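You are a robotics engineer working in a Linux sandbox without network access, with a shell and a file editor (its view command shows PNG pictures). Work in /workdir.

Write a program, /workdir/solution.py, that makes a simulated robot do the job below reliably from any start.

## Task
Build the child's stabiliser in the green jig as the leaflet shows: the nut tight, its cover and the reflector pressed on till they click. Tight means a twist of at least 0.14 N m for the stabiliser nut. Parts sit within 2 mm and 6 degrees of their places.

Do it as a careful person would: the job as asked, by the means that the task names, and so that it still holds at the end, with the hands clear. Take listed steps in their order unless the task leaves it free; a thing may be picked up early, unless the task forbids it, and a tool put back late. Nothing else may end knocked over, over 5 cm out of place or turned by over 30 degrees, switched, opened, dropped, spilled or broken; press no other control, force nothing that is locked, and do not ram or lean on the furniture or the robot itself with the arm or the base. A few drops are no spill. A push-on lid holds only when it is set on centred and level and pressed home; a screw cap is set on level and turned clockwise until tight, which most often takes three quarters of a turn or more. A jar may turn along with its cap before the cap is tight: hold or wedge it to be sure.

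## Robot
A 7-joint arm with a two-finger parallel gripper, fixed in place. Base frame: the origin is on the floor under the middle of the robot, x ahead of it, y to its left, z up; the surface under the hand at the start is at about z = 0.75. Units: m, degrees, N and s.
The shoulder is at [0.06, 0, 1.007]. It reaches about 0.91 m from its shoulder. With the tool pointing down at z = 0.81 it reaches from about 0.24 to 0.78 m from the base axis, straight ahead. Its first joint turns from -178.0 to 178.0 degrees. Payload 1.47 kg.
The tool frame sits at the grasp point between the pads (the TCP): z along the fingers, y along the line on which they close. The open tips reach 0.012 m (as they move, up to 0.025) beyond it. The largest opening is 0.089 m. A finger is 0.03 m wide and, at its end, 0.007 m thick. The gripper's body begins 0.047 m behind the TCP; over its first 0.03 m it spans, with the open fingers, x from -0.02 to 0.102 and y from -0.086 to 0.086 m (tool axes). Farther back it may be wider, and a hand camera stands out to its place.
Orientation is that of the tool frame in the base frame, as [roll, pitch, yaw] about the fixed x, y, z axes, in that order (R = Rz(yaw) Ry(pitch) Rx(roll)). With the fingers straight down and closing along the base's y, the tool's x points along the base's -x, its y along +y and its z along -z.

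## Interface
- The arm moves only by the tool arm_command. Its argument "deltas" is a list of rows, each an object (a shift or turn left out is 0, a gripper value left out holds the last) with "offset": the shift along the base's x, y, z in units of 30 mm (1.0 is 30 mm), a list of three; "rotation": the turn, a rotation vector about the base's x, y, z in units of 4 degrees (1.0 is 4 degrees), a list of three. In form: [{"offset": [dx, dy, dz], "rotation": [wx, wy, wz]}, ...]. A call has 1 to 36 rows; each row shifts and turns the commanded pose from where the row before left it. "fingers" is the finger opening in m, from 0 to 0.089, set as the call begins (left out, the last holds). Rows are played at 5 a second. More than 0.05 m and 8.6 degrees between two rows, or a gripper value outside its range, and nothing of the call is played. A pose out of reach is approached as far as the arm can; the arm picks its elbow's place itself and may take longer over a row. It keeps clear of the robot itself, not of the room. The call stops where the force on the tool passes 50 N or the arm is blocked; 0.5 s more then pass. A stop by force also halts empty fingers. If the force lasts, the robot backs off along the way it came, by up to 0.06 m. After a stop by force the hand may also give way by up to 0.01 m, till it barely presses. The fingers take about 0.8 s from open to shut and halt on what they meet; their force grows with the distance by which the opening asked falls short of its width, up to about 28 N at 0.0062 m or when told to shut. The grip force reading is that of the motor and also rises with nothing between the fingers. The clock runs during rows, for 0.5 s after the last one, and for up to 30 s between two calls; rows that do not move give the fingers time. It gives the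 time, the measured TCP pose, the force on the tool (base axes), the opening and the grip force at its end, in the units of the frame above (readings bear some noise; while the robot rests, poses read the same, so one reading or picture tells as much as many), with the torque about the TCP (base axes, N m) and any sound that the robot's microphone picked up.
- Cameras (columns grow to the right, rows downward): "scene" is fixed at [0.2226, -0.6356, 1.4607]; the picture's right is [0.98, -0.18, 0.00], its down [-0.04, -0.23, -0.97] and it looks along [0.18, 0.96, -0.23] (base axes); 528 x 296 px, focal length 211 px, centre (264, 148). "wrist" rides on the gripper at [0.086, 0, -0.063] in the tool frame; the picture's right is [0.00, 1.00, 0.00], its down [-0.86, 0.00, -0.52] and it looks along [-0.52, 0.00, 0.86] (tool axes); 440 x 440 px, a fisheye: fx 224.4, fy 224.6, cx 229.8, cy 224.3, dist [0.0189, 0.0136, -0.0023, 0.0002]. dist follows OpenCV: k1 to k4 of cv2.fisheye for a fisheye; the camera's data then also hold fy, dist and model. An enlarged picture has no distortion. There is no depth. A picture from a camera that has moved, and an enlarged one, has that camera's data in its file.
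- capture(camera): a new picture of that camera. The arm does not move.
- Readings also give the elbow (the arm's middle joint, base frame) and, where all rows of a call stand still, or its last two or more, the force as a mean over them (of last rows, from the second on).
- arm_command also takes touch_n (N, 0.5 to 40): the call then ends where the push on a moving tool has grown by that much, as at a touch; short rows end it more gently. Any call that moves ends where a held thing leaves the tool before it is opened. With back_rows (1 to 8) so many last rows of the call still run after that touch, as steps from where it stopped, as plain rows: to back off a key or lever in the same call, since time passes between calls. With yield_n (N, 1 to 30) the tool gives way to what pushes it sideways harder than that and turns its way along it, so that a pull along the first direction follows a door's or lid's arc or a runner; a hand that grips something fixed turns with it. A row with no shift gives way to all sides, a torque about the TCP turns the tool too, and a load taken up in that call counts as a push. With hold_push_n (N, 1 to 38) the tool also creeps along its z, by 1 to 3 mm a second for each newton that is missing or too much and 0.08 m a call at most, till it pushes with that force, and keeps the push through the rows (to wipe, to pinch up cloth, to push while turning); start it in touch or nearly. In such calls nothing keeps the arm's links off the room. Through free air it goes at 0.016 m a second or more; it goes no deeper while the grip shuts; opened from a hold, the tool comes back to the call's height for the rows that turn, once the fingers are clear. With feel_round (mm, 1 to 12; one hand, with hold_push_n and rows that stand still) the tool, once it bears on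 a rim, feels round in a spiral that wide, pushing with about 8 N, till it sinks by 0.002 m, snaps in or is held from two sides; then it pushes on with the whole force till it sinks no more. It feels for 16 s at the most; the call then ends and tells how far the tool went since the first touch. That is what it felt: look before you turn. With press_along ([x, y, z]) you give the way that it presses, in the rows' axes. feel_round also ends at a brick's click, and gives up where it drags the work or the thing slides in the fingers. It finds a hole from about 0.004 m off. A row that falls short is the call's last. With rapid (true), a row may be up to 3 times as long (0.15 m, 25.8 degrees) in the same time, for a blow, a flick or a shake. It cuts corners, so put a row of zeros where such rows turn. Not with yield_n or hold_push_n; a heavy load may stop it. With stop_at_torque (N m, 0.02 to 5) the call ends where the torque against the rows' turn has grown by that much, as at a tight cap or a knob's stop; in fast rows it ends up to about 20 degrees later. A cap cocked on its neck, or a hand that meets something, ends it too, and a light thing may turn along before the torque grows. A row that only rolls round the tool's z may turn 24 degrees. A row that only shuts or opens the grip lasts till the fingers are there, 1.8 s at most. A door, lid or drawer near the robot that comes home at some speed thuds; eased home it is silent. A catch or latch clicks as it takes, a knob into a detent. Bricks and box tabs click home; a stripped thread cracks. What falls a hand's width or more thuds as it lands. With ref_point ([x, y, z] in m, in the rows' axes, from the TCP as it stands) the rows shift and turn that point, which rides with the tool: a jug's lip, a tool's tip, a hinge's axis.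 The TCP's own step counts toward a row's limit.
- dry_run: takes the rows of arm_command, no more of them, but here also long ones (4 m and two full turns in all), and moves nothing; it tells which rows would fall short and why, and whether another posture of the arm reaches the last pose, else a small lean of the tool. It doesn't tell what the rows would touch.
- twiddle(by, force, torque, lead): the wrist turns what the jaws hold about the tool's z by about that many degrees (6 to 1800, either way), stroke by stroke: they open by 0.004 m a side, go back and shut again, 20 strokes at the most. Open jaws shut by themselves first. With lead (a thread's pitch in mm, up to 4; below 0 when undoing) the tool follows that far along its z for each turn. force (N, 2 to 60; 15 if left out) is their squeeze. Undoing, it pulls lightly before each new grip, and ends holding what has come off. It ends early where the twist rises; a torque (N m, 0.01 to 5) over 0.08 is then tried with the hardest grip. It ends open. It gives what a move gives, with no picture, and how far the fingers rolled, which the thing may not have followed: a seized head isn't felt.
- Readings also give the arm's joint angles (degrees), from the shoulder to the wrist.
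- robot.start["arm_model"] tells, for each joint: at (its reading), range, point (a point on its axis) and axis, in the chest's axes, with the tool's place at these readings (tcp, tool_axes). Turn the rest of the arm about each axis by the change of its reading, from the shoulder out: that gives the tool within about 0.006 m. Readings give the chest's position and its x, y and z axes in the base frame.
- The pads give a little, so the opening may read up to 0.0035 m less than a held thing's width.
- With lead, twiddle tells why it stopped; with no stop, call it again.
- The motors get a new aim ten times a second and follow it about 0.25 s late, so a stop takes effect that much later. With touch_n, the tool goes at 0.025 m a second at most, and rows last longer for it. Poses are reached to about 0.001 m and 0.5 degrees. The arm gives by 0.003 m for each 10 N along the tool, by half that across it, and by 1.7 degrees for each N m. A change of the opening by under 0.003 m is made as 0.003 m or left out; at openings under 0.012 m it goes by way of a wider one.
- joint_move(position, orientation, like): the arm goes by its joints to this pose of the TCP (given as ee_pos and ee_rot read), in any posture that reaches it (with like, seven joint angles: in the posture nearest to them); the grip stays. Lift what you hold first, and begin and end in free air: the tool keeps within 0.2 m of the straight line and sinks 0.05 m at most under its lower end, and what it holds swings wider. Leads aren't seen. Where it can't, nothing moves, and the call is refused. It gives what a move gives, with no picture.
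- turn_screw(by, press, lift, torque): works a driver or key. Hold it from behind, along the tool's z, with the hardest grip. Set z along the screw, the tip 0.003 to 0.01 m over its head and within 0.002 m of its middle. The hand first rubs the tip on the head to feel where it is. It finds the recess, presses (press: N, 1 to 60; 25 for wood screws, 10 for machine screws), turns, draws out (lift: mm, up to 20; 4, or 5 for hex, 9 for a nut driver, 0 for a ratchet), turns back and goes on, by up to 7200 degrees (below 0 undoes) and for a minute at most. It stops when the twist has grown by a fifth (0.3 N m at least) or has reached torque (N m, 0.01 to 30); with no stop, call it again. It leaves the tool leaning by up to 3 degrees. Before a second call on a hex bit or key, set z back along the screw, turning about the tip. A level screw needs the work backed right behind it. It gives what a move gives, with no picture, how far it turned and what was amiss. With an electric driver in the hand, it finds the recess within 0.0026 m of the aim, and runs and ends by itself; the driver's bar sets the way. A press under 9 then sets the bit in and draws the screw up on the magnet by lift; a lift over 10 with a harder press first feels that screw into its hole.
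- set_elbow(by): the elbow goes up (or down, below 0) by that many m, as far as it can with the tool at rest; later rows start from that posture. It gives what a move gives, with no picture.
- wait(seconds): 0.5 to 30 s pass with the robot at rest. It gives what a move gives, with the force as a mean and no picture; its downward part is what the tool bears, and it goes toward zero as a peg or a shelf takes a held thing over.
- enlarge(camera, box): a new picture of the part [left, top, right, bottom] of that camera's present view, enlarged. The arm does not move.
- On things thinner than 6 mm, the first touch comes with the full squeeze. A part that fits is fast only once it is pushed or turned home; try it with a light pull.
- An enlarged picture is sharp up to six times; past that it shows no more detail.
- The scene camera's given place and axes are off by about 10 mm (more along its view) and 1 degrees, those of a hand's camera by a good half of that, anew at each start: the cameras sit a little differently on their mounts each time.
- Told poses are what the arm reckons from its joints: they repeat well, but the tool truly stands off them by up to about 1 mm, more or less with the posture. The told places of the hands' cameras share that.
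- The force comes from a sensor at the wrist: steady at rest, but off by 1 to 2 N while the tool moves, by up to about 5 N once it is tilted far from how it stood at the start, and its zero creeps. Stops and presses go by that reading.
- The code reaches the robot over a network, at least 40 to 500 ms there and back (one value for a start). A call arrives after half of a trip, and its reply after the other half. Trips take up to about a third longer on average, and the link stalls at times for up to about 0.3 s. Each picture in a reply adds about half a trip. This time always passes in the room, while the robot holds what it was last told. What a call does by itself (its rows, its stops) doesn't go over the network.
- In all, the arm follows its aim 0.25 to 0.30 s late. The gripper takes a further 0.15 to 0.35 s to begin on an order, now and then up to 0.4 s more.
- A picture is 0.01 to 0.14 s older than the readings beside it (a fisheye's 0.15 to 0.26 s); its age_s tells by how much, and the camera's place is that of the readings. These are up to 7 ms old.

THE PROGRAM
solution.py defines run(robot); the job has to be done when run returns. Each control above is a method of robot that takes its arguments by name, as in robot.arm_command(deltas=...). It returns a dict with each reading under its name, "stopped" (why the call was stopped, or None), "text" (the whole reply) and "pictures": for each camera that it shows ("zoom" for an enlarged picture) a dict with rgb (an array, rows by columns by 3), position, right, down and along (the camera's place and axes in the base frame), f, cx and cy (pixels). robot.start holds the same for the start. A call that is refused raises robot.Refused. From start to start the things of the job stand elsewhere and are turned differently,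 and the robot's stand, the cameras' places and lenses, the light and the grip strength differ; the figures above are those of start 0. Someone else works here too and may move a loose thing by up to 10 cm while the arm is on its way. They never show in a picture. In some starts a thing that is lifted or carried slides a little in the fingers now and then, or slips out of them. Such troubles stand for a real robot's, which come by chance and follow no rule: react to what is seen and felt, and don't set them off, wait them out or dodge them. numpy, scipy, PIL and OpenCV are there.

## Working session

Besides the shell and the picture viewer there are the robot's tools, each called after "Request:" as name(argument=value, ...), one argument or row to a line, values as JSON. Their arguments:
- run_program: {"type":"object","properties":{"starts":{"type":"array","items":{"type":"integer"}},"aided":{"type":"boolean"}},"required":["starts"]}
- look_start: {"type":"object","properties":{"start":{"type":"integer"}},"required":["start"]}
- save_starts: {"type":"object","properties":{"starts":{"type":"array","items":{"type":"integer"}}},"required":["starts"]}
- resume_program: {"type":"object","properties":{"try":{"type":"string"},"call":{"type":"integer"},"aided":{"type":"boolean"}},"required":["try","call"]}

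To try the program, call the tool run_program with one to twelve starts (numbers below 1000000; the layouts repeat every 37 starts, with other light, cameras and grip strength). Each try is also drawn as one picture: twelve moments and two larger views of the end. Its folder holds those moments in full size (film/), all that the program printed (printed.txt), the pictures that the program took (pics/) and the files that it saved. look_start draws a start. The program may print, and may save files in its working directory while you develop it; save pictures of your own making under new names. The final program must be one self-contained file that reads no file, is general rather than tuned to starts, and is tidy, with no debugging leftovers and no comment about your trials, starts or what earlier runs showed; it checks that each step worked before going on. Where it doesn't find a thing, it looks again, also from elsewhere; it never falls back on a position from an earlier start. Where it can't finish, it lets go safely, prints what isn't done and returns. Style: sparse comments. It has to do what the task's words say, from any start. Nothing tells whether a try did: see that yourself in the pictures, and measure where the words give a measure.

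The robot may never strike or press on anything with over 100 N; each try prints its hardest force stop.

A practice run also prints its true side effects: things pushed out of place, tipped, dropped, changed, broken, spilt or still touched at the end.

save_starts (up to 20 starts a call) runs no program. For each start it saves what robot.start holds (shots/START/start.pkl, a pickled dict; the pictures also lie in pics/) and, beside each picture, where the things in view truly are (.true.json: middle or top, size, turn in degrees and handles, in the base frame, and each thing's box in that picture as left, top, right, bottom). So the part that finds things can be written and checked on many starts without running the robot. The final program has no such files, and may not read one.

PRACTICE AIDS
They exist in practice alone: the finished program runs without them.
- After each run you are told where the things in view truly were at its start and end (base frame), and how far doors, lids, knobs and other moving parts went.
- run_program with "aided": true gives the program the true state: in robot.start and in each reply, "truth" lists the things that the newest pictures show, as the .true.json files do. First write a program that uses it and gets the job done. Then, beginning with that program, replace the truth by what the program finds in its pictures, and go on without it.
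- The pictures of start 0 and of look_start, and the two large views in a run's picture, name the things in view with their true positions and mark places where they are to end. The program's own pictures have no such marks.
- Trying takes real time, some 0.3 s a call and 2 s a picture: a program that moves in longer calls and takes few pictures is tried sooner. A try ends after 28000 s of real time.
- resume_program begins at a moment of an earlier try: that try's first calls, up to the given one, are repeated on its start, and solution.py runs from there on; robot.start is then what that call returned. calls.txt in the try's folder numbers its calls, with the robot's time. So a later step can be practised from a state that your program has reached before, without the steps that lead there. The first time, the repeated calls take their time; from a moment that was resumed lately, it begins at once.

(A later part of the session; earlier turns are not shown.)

View /workdir/pics/a.png

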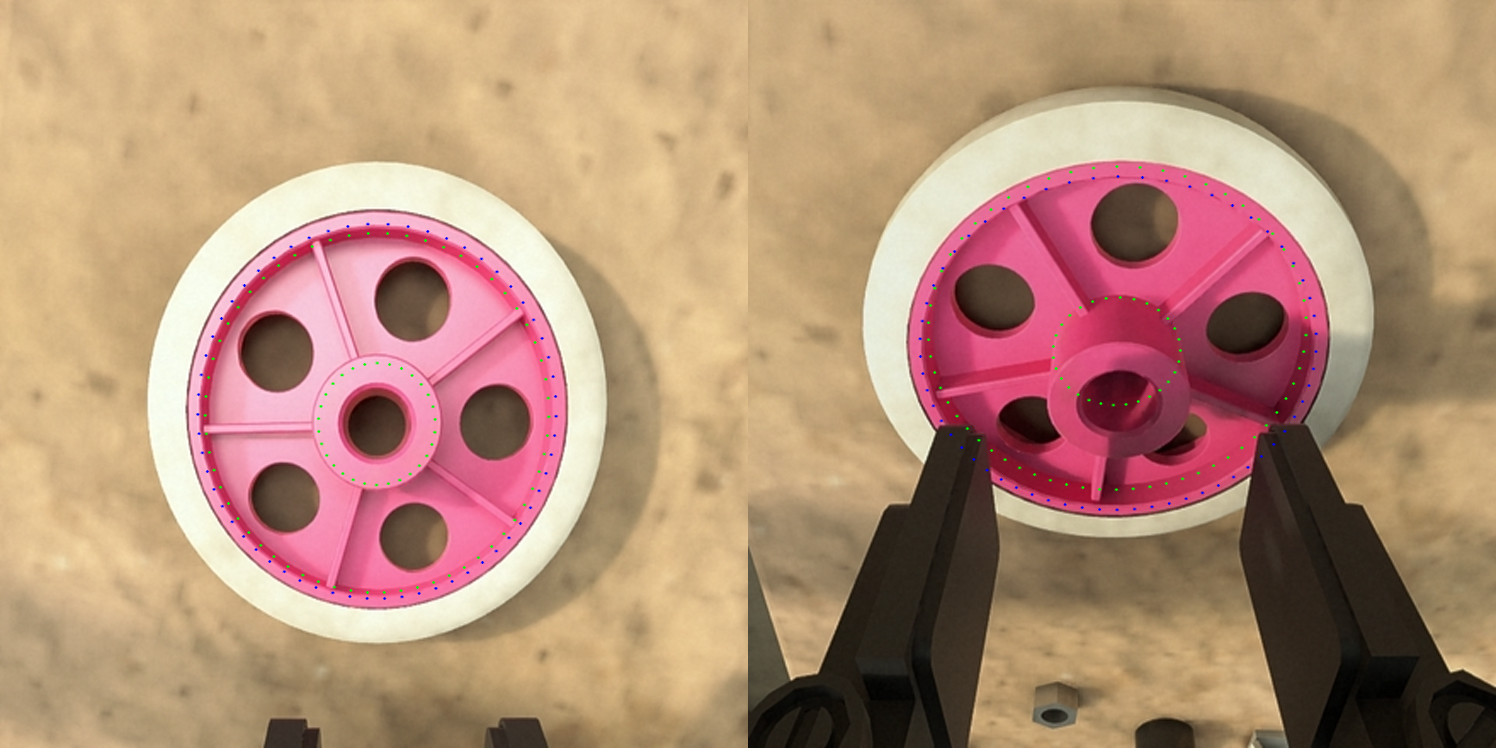

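```bash
cd /workdir && ls && wc -l src/*.py && cat src/a_core.py src/b_view.py
```

```text
ba.pkl
ba.py
base.py
c1.py
c2.py
c3.py
c4.py
c5.py
c6.py
c7.py
chaos.py
d1.py
d2.py
dev.py
ev.out
ev.py
gen.py
j1.py
jigfit.pkl
lay.py
lg.sh
m2.py
m3.py
m4.py
m5.py
m6.py
m7.py
me.py
meas.py
mk.sh
mo.py
mont.py
off.py
p1.py
p2.py
p3.py
pics
runs
shots
sl.py
sl2.py
sl3.py
solution.py
src
src_021
src_025
src_032
src_034
src_old
start0
sub.py
t1.py
t10.py
t11.py
t12.py
t13.py
t14.py
t15.py
t16.py
t17.py
t18.py
t19.pkl
t19.py
t2.py
t20.py
t21.py
t22.py
t23.py
t24.py
t25.py
t26.py
t27.py
t28.py
t29.py
t3.py
t30.py
t4.py
t5.py
t6.py
t7.py
t8.py
t9.py
x1.py
x2.py
  343 src/a_core.py
  203 src/b_view.py
   78 src/c_things.py
  320 src/c_units.py
  203 src/d_site.py
  191 src/e_find.py
  270 src/f_hand.py
  289 src/g_job.py
 1897 total
"""Builds the child's stabiliser in the green jig. Lengths are in mm, angles in degrees."""
from collections import namedtuple
from functools import lru_cache
from itertools import product

import cv2
import numpy as np
from scipy.optimize import least_squares
from scipy.spatial import cKDTree
from scipy.spatial.transform import Rotation

UP = np.array([0.0, 0.0, 1.0])
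OPEN = 88.0


class Trouble(Exception):
    """A step did not work."""


class Lost(Exception):
    """The job cannot be finished."""


# ---------------------------------------------------------------- geometry

def vec(*xs):
    return np.array(xs, float)


def norm(v):
    return np.linalg.norm(v, axis=-1)


def wrap(angle, period=360.0):
    return (angle + period / 2) % period - period / 2


def bearing(v):
    return np.degrees(np.arctan2(v[1], v[0]))


def turn(*rotvec):
    return cv2.Rodrigues(np.radians(vec(*rotvec)))[0]


def turn_of(R):
    return np.degrees(Rotation.from_matrix(R).as_rotvec())


class Frame:
    def __init__(self, p, R=np.eye(3)):
        self.p, self.R = np.array(p, float), R

    def __call__(self, *local):
        return np.asarray(local[0] if len(local) == 1 else local, float) @ self.R.T + self.p

    def __mul__(self, other):
        return Frame(self(other.p), self.R @ other.R)

    def local(self, points):
        return (points - self.p) @ self.R

    def inverse(self):
        return Frame(-self.p @ self.R, self.R.T)

    def moved(self, shift):
        return Frame(self.p + shift, self.R)

    @property
    def yaw(self):
        return bearing(self.R[:, 0])

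    @property
    def lean(self):
        return np.degrees(np.arccos(np.clip(self.R[2, 2], -1, 1)))


def upright(p, yaw=0.0):
    return Frame(p, turn(0, 0, yaw))


def tool_frame(p, yaw, tilt=0.0):
    """Fingers down with the camera towards yaw; a tilt swings the camera over the fingertips."""
    return Frame(p, turn(0, 0, yaw) @ turn(0, -tilt, 0) @ np.diag([1.0, -1.0, -1.0]))


def tool_angles(tool):
    yaw = wrap(bearing(tool.R[:, 1]) + 90)
    return yaw, np.degrees(np.arctan2(tool.R[2, 0], -tool.R[2, 2]))


def box_distance(points, middle, half):
    out = np.abs(points - middle) - half
    return norm(np.maximum(out, 0)) + np.minimum(out.max(-1), 0)


class Box:
    def __init__(self, x, y, z, frame=Frame((0, 0, 0))):
        self.span, self.frame = np.sort(vec(x, y, z)), frame
        self.middle, self.half = self.span.mean(1), np.ptp(self.span, axis=1) / 2

    def at(self, frame):
        return Box(*self.span, frame * self.frame)

    def distance(self, points):
        return box_distance(self.frame.local(points), self.middle, self.half)

    def hides(self, eye, points, margin=0.0):
        eye = self.frame.local(eye)
        way = self.frame.local(points) - eye + 1e-9
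        a, b = (self.span[:, 0] - margin - eye) / way, (self.span[:, 1] + margin - eye) / way
        return np.maximum(np.minimum(a, b).max(-1), 0) < np.minimum(np.maximum(a, b).min(-1), 1)

    def skin(self, step=6.0):
        axes = [np.linspace(lo, hi, int(np.ceil((hi - lo) / step)) + 1) for lo, hi in self.span]
        grid = np.stack(np.meshgrid(*axes), -1).reshape(-1, 3)
        return self.frame(grid[((grid == self.span[:, 0]) | (grid == self.span[:, 1])).any(1)])


def drum(radius, low, high):
    """Points on the wall and top of an upright cylinder."""
    rims = [(radius, z) for z in np.linspace(low, high, int((high - low) / 6) + 2)]
    rims += [(r, high) for r in np.arange(0.1, radius, 6)]
    return np.vstack([ring(r, z, int(r * 1.5) + 6)[:, :3] for r, z in rims])


# Outlines are rows of a point and its tangent.
def ring(radius, z, n=48, start=0.0, end=360.0, x=0.0):
    a = np.radians(start + (np.arange(n) + 0.5) * (end - start) / n)
    return np.c_[x + radius * np.cos(a), radius * np.sin(a), np.full(n, z), -np.sin(a), np.cos(a), np.zeros(n)]


def line(a, b, n=10):
    a, b = vec(*a), vec(*b)
    return np.c_[a + np.linspace(0.1, 0.9, n)[:, None] * (b - a), np.tile((b - a) / norm(b - a), (n, 1))]


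def hexagon(flats, z):
    corners = ring(flats / 3 ** 0.5, z, 6)[:, :3]
    return np.vstack([line(corners[k - 1], corners[k], 8) for k in range(6)])


def facing(outline, eye, slope=0):
    """The points of an anticlockwise outline whose face the eye sees. The slope is that of the face's
    normal: 0 on an outer wall, 90 on a top and 180 in a bore."""
    normals = np.cos(np.radians(slope)) * np.cross(outline[:, 3:], UP) + np.sin(np.radians(slope)) * UP
    return outline[(normals * (eye - outline[:, :3])).sum(1) > 0]


def circles(eye, *edges):
    """What the eye sees of a round thing's edges, each given by its radius, height and slope."""
    return np.vstack([facing(ring(radius, z, int(np.clip(5 * radius, 32, 64))), eye, slope) for radius, z, slope in edges])


def flanks(radius, low, high, eye, n=12):
    """The two side lines of an upright cylinder."""
    away = np.hypot(eye[0], eye[1])
    if away < radius + 25:
        return np.zeros((0, 6))
    angles = np.radians(bearing(eye)) + vec(-1, 1) * np.arccos(radius / away)
    feet = radius * np.c_[np.cos(angles), np.sin(angles)]
    return np.vstack([line((*f, low), (*f, high), n) for f in feet])


# ---------------------------------------------------------------- the arm

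def tip_depth(gap):
    """How far the fingertips reach beyond the tool's origin."""
    return np.sqrt(55.0 ** 2 - (gap / 2 - 9.0) ** 2) - 30.0


# The gripper's body, the wrist and the camera.
HAND_BODY = [Box((-22, 22), (-53, 53), (-78, -47)), Box((-28, 28), (-53, 53), (-95, -78)), Box((-39, 39), (-53, 53), (-160, -95)),
             Box((-62, -30), (-18, 18), (-130, -78)), Box((-48, 48), (-62, 62), (-300, -160)),
             Box((66, 108), (-15, 15), (-88, -46)), Box((30, 90), (-7, 7), (-125, -70))]


@lru_cache(None)
def finger_boxes(gap, side=1):
    """A finger from its tip to its root, then its bent outer link in slices."""
    tip, inner = tip_depth(gap), gap / 2
    swing = np.radians(60.5) - np.arcsin((inner - 9) / 55)
    elbow = 35 + 55.5 * np.cos(swing), -91 + 55.5 * np.sin(swing)
    sizes = [(15.5, inner + 8, tip - 16, tip), (16, inner + 15, tip - 44, tip - 16), (17, inner + 24, -50, tip - 44)]
    cuts = np.linspace(-95, tip - 44, 8)
    for low, high in zip(cuts, cuts[1:]):
        outer = np.interp(np.clip(elbow[1], low, high), (-98, elbow[1] - 3, elbow[1] + 6, tip - 44), (46, elbow[0], elbow[0], inner + 19))
        sizes.append((9, outer + 1, low, high))
    return [Box((-x, x), (side * inner, side * outer), z) for x, outer, *z in sizes]


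@lru_cache(None)
def half_hand(gap):
    """The middles and half sizes of the boxes on one side of the hand."""
    boxes = finger_boxes(gap) + HAND_BODY
    return np.array([box.middle for box in boxes]), np.array([box.half for box in boxes])


class Arm:
    def __init__(self, robot):
        self.robot, self.clicks = robot, 0
        self.read(robot.start)
        self.aim = self.tool
        model = robot.start["arm_model"]
        chest = vec(*robot.start["chest position"]) * 1000
        self.zero, self.limits = vec(*model["at"]), np.array(model["range"])
        self.pivots = np.array(model["point"]) * 1000 + chest
        self.axes = np.array(model["axis"]) / norm(np.array(model["axis"]))[:, None]
        self.home = Frame(vec(*model["tcp"]) * 1000 + chest, self.tool.R)
        self.shoulder = self.pivots[0]

    def read(self, reply):
        self.reply = reply
        self.tool = Frame(vec(*reply["ee_pos"]) * 1000, Rotation.from_euler("xyz", reply["ee_rot"], degrees=True).as_matrix())
        self.gap = reply["finger_gap"] * 1000
        self.force = vec(*reply["wrist_force"])
        self.joints = vec(*reply["joint angles"])
        self.clicks += any(sound in str(reply.get("heard")) for sound in ("snap", "click"))
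        return reply

    def forward(self, joints):
        chain, pivots, axes = Frame((0, 0, 0)), [], []
        for pivot, axis, angle in zip(self.pivots, self.axes, joints - self.zero):
            pivots.append(chain(pivot))
            axes.append(chain.R @ axis)
            R = turn(*axis * angle)
            chain = chain * Frame(pivot - R @ pivot, R)
        return chain * self.home, np.array(pivots), np.array(axes)

    def wrist_roll(self, tool):
        return wrap(bearing(tool.p - self.shoulder) - tool_angles(tool)[0])

    def wrist_point(self, tool):
        flange = tool(0, 0, -247)
        out = flange - self.shoulder
        out -= tool.R[:, 2] * (out @ tool.R[:, 2])
        return flange - 76 * out / norm(out)

    def stretch(self, tool):
        return norm(self.wrist_point(tool) - self.shoulder)

    def wrist_angles(self, tool):
        """About how the last three joints stand for this pose, with the elbow up."""
        out = self.wrist_point(tool) - self.shoulder
        span = norm(out)
        droop = np.degrees(np.arccos(np.clip((351 ** 2 + span ** 2 - 298 ** 2) / (702 * span), -1, 1)) - np.arcsin(out[2] / span)) + 12.75
        along, aside, above = tool.R[:, 2] @ turn(0, 0, bearing(out)) @ turn(0, droop, 0)
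        hinge = np.cross(turn(0, 0, bearing(out)) @ turn(0, droop, 0)[:, 0], tool.R[:, 2]) @ tool.R
        return np.degrees([np.arctan2(aside, -above), np.arccos(along), np.arctan2(-hinge[0], -hinge[1])])

    def reaches(self, tool, slack=0):
        twist, bend, roll = self.wrist_angles(tool)
        return 230 - slack < self.stretch(tool) < 641 + slack / 4 and abs(self.wrist_roll(tool)) < 158 + slack \
            and abs(twist) < 95 + slack and bend > 24 - slack and abs(roll) < 160 + slack and tool_angles(tool)[1] < 72 + slack / 4

    def tangled(self):
        return abs(self.joints[6] - self.wrist_angles(self.tool)[2]) > 60 or self.joints[5] < 5

    def raise_elbow(self):
        """The arm lets its elbow sink sideways to spare the wrist, which brings the forearm near the bench."""
        elbow, wrist = self.forward(self.joints)[1][3:5] - self.shoulder
        if abs(np.cross(wrist, elbow)[2]) / norm(wrist[:2]) > 120 and elbow[2] < 170:
            self.read(self.robot.set_elbow(by=0.25))

    def pulled_in(self, tool):
        inward = (self.shoulder - tool.p) * (1, 1, 0)
        for _ in range(4):
            tool = tool.moved(inward / norm(inward) * max(0, self.stretch(tool) - 640) * 1.2)
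        return tool

    def posture(self, tool):
        """Joint angles for the pose with the elbow up."""
        joints = vec(bearing(tool.p - self.shoulder), 20, 0, 90, 0, 70, self.wrist_roll(tool))
        for _ in range(40):
            now, pivots, axes = self.forward(joints)
            miss = np.r_[tool.p - now.p, 300 * np.radians(turn_of(tool.R @ now.R.T))]
            J = np.r_[np.cross(axes, now.p - pivots).T, 300 * axes.T]
            step = np.degrees(J.T @ np.linalg.solve(J @ J.T + 100 * np.eye(6), miss))
            joints = np.clip(joints + step * min(1, 20 / (np.abs(step).max() + 1e-9)), *self.limits.T)
        return joints

    def swing_to(self, tool):
        angles = Rotation.from_matrix(tool.R).as_euler("xyz", degrees=True)
        self.read(self.robot.joint_move(position=(tool.p / 1000).tolist(), orientation=angles.tolist(),
                                        like=self.posture(tool).tolist()))
        self.aim = self.tool

    def between(self, a, b, step, angle=8.0):
        """Poses from a to b that turn the way round the wrist allows."""
        (yaw_a, tilt_a), (yaw_b, tilt_b) = tool_angles(a), tool_angles(b)
        sweep = wrap(bearing(b.p - self.shoulder) - bearing(a.p - self.shoulder)) - self.wrist_roll(b) + self.wrist_roll(a)
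        n = int(max(norm(b.p - a.p) / step, np.hypot(sweep, tilt_b - tilt_a) / angle)) + 1
        return [tool_frame(a.p + (b.p - a.p) * k / n, yaw_a + sweep * k / n, tilt_a + (tilt_b - tilt_a) * k / n)
                for k in range(1, n)] + [b]

    def play(self, steps, **options):
        """Runs steps of shift and turn; tells whether they all ran."""
        rows = []
        for shift, spin in steps:
            n = int(max(norm(shift) / 49, norm(spin) / 8.5)) + 1
            rows += [{"offset": (shift / n / 30).tolist(), "rotation": (spin / n / 4).tolist()}] * n
        for k in range(0, len(rows), 36):
            if self.read(self.robot.arm_command(deltas=rows[k:k + 36], **options))["stopped"]:
                self.aim = self.tool
                return False
        # The tool scatters round its aim, so each reading corrects the aim only in part.
        miss = self.tool.p - self.aim.p - sum(shift for shift, _ in steps)
        self.aim = self.tool.moved(-0.7 * miss * (norm(miss) < 2))
        return True

    def follow(self, poses, **options):
        steps = [(b.p - a.p, turn_of(b.R @ a.R.T)) for a, b in zip([self.aim] + poses, poses)]
        return self.play(steps + still(2), **options)

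    def move(self, tool, step=35.0, **options):
        return self.follow(self.between(self.aim, tool, step), **options)

    def shift(self, by, step=20.0, **options):
        n = int(norm(by) / step) + 1
        return self.play([(by / n, np.zeros(3))] * n + still(2), **options)

    def fingers(self, gap):
        rows = 4 + int(abs(gap - self.gap) / 20)
        self.play(still(rows), fingers=min(gap, OPEN) / 1000)

    def twiddle(self, **options):
        """Turns what is between the fingers, then draws them off it and unwinds the wrist."""
        reply = self.read(self.robot.twiddle(**options))
        self.aim = self.tool
        self.shift(UP * 25)
        excess = self.joints[6] - np.clip(self.joints[6], -100, 100)
        rows = int(abs(excess) / 8) + 1
        self.play([(np.zeros(3), UP * excess / rows)] * rows + still(2))
        return reply

    def rest(self):
        self.read(self.robot.wait(seconds=0.5))


def still(rows):
    return [(np.zeros(3), np.zeros(3))] * rows


# ---------------------------------------------------------------- pictures

class View:
    """A picture from the hand camera, whose told place is corrected by the mount error."""

    def __init__(self, picture, tool, gap, error):
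        self.rgb = picture["rgb"]
        self.smooth = cv2.GaussianBlur(self.rgb.astype(np.float32), (0, 0), 0.8)
        u, _, v = np.linalg.svd(np.c_[picture["right"], picture["down"], picture["along"]])
        self.told = Frame(vec(*picture["position"]) * 1000, u @ v)
        self.focal = vec(picture["f"], picture.get("fy", picture["f"]))
        self.centre = vec(picture["cx"], picture["cy"]) - 0.5
        self.dist = picture.get("dist")
        self.tool, self.gap = tool, gap
        self.eye = self.told * error

    def project(self, points, eye=None):
        d = (eye or self.eye).local(points)
        if self.dist is None:
            return d[..., :2] / np.maximum(d[..., 2:], 1e-3) * self.focal + self.centre
        r = norm(d[..., :2])[..., None] + 1e-9
        t = np.arctan2(r, d[..., 2:])
        return d[..., :2] / r * t * np.polyval([*self.dist[::-1], 1], t * t) * self.focal + self.centre

    def sample(self, image, pixels):
        flat = pixels.reshape(-1, pixels.shape[-2], 2).astype(np.float32)
        values = cv2.remap(image, flat, None, cv2.INTER_LINEAR, borderMode=cv2.BORDER_REPLICATE)
        return values.reshape(pixels.shape[:-1] + image.shape[2:])

    def shows(self, points, boxes=(), margin=1.0):
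        pixels = self.project(points)
        seen = ((pixels > 3) & (pixels < vec(*self.rgb.shape[1::-1]) - 4)).all(-1)
        if self.dist is not None:
            seen &= norm(pixels - self.centre) < 225
        for box in finger_boxes(round(self.gap))[:3] + finger_boxes(round(self.gap), -1)[:3] + HAND_BODY[:1]:
            seen &= ~box.at(self.tool).hides(self.eye.p, points, margin)
        for box in boxes:
            seen &= ~box.hides(self.eye.p, points)
        return seen

    def scale(self, point):
        """Pixels to the millimetre at this point."""
        return self.focal[0] / (norm(point - self.eye.p) if self.dist is not None else self.eye.local(point)[2])

    def slopes(self, blur):
        brightness = self.smooth.mean(2, keepdims=True) + 60
        dx, dy = (cv2.Sobel(self.smooth, cv2.CV_32F, *order) / 8 * 150 / brightness for order in ((1, 0), (0, 1)))
        return cv2.GaussianBlur(np.dstack([(dx * dx).sum(2), (dx * dy).sum(2), (dy * dy).sum(2)]), (0, 0), blur)

    def ray(self, pixels):
        """The directions of an enlarged picture's pixels."""
        flat = (pixels - self.centre) / self.focal
        return np.concatenate([flat, np.ones_like(flat[..., :1])], -1) @ self.eye.R.T

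    def steps_across(self, points, tangents, reach):
        """The picture's colour steps along the outline's normals, out to reach pixels."""
        pixels = self.project(points)
        along = self.project(points + 0.1 * tangents) - pixels
        along /= norm(along)[:, None] + 1e-9
        across = along[:, ::-1] * (1, -1)
        offsets = np.arange(-np.ceil(reach) - 1.5, np.ceil(reach) + 2, 0.5)
        lines = pixels[:, None] + offsets[:, None] * across[:, None]
        colour = sum(self.sample(self.smooth, lines + k * along[:, None]) for k in (-1.5, 0, 1.5)) / 3
        steps = norm(colour[:, 2:] - colour[:, :-2]) * 150 / (colour[:, 1:-1].mean(2) + 60)
        return pixels, across, offsets[1:-1], steps

    def edges(self, points, tangents, reach):
        """The nearest strong edge across each point: its pixel, normal and weight."""
        reach = max(2.0, reach * self.scale(points.mean(0)))
        pixels, across, offsets, steps = self.steps_across(points, tangents, reach)
        mid = steps[:, 1:-1]
        peak = (mid >= steps[:, 2:]) & (mid >= steps[:, :-2])
        k = np.argmax(peak * np.sqrt(mid) * np.exp(-0.5 * (offsets[1:-1] / reach) ** 2), 1)
        row = np.arange(len(k))
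        a, b, c = steps[row, k], steps[row, k + 1], steps[row, k + 2]
        offset = offsets[k + 1] + 0.25 * (a - c) / np.minimum(a - 2 * b + c, -1e-6)
        return pixels + offset[:, None] * across, across, peak[row, k] * np.clip((b - 2) / 6, 0, 1)

    def outline(self, shape, frame, boxes=()):
        edges = shape(frame.local(self.eye.p))
        return edges[self.shows(frame(edges[:, :3]), boxes)]


def rank(views, shape, frames, shifts, boxes=(), blur=0.0, bar=None):
    """Scores the frames, each with the shift that lays the shape on the most edges. With a bar, each
    point of the outline adds what it scores over that, so that a fuller outline counts for more."""
    scores = np.zeros((len(frames), len(shifts)))
    for view in views:
        tensor = view.slopes(max(1.0, blur * view.scale(frames[0].p)))
        for score, frame in zip(scores, frames):
            edges = view.outline(shape, frame, boxes)
            if len(edges) < 12:
                continue
            points = frame(edges[:, :3])
            along = view.project(points + 0.1 * edges[:, 3:] @ frame.R.T) - view.project(points)
            u, v = (along / (norm(along)[:, None] + 1e-9)).T
            t = view.sample(tensor, view.project(points + shifts[:, None]))
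            across = np.sqrt(np.maximum(t[..., 0] * v * v - 2 * t[..., 1] * u * v + t[..., 2] * u * u, 0))
            lengthwise = np.sqrt(np.maximum(t[..., 0] + t[..., 2] - across ** 2, 0))
            hits = np.tanh(np.maximum(across - 1.5 * lengthwise, 0) / (3 if blur else 6))
            score += hits.mean(1) if bar is None else (hits - bar).sum(1)
    return [frames[k].moved(shifts[scores[k].argmax()]) for k in np.argsort(-scores.max(1), kind="stable")]


def search(view, shape, frames, shifts, boxes=()):
    return rank([view], shape, frames, shifts, boxes)[0]


def spins(frame, angles, pivot=None, axis=UP):
    """The frame turned by each of the angles about an axis through the pivot."""
    pivot = frame.p if pivot is None else pivot
    return [Frame(pivot, turn(*axis * angle)) * frame.moved(-pivot) for angle in angles]


def grid_of(reach, step, a=(1, 0, 0), b=(0, 1, 0)):
    line_ = np.arange(-int(reach / step), int(reach / step) + 1) * step
    return np.array([i * vec(*a) + j * vec(*b) for i in line_ for j in line_])


def cube_of(reach, step):
    return np.array(list(product(np.arange(-int(reach / step), int(reach / step) + 1) * step, repeat=3)))


def softened(misses, width):
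    return np.sign(misses) * width * np.sqrt(np.log1p((misses / width) ** 2))


def match(view, shape, frame, reach, boxes=()):
    """Pairs the outline with edges; gives a function for their distance in mm, and their weights."""
    edges = view.outline(shape, frame, boxes)
    if len(edges) < 8:
        return (lambda frame, eye=None: np.zeros(0)), np.zeros(0)
    pixels, across, weight = view.edges(frame(edges[:, :3]), edges[:, 3:] @ frame.R.T, reach)
    scale = view.scale(frame(edges[:, :3].mean(0)))
    return (lambda frame, eye=None: ((view.project(frame(edges[:, :3]), eye) - pixels) * across).sum(1) / scale), weight


def fit(views, shape, frame, slack, reaches=(1.0, 0.5, 0.3), boxes=(), axes=np.eye(3), prior=None):
    """Lays the shape on the pictures' edges. The slack is the doubt in each shift and turn along the
    axes. Gives the frame and the share of the outline that was found."""
    slack, prior = vec(*slack), prior or frame

    def posed(x):
        return Frame(prior.p + axes @ (x[:3] * slack[:3]), turn(*axes @ (x[3:] * slack[3:])) @ prior.R)

    x = np.r_[(frame.p - prior.p) @ axes, turn_of(frame.R @ prior.R.T) @ axes] / np.maximum(slack, 1e-9) * (slack > 0)
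    for reach in reaches:
        pairs = [match(view, shape, posed(x), reach, boxes) for view in views]
        x = least_squares(lambda x: np.concatenate(
            [softened(miss(posed(x)), reach / 2) * weight / 0.25 for miss, weight in pairs] + [x]), x, method="lm").x
    hits = np.concatenate([(np.abs(miss(posed(x))) < max(0.3, 0.8 / view.scale(frame.p))) * weight
                           for view, (miss, weight) in zip(views, pairs)])
    return posed(x), hits.mean() if len(hits) else 0.0


def ramp(x, low, high):
    return np.clip((x - low) / (high - low), 0, 1)


def tints(rgb):
    """Redness, yellowness and brightness on a log scale."""
    r, g, b = np.moveaxis(np.log(rgb.astype(np.float32) + 10), -1, 0)
    return r - g, g - b, (r + g + b) / 3


def ground(centre, yaw, half_x, half_y, step):
    """A level grid of points."""
    x, y = np.meshgrid(np.arange(-half_x, half_x + step / 2, step), np.arange(-half_y, half_y + step / 2, step))
    return upright(centre, yaw)(np.dstack([x, y, 0 * x]))


class Camera:
    def __init__(self, arm):
        self.arm = arm
        self.error = Frame((0, 0, 0))
        self.mounts = []
        self.lens = self.view(arm.robot.start["pictures"]["wrist"])

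    def view(self, picture):
        view = View(picture, self.arm.tool, self.arm.gap, self.error)
        if len(self.mounts) < 40:
            self.mounts.append(self.arm.tool.inverse() * view.told)
            R = Rotation.from_matrix([m.R for m in self.mounts]).mean().as_matrix()
            self.told_mount = Frame(np.mean([m.p for m in self.mounts], 0), R)
        view.tool = view.told * self.told_mount.inverse()
        return view

    @property
    def mount(self):
        return self.told_mount * self.error

    def wide(self):
        return self.view(self.arm.robot.capture(camera="wrist")["pictures"]["wrist"])

    def close(self, point, radius):
        """An enlarged picture of the ball of this radius round the point."""
        eye = self.arm.tool * self.mount
        half = np.clip(self.lens.focal[0] * np.arctan(radius / norm(point - eye.p)), 32, 130)
        x, y = np.clip(self.lens.project(point, eye), half, vec(*self.lens.rgb.shape[1::-1]) - half)
        box = [float(c) for c in (x - half, y - half, x + half, y + half)]
        return self.view(self.arm.robot.enlarge(camera="wrist", box=box)["pictures"]["zoom"])
```

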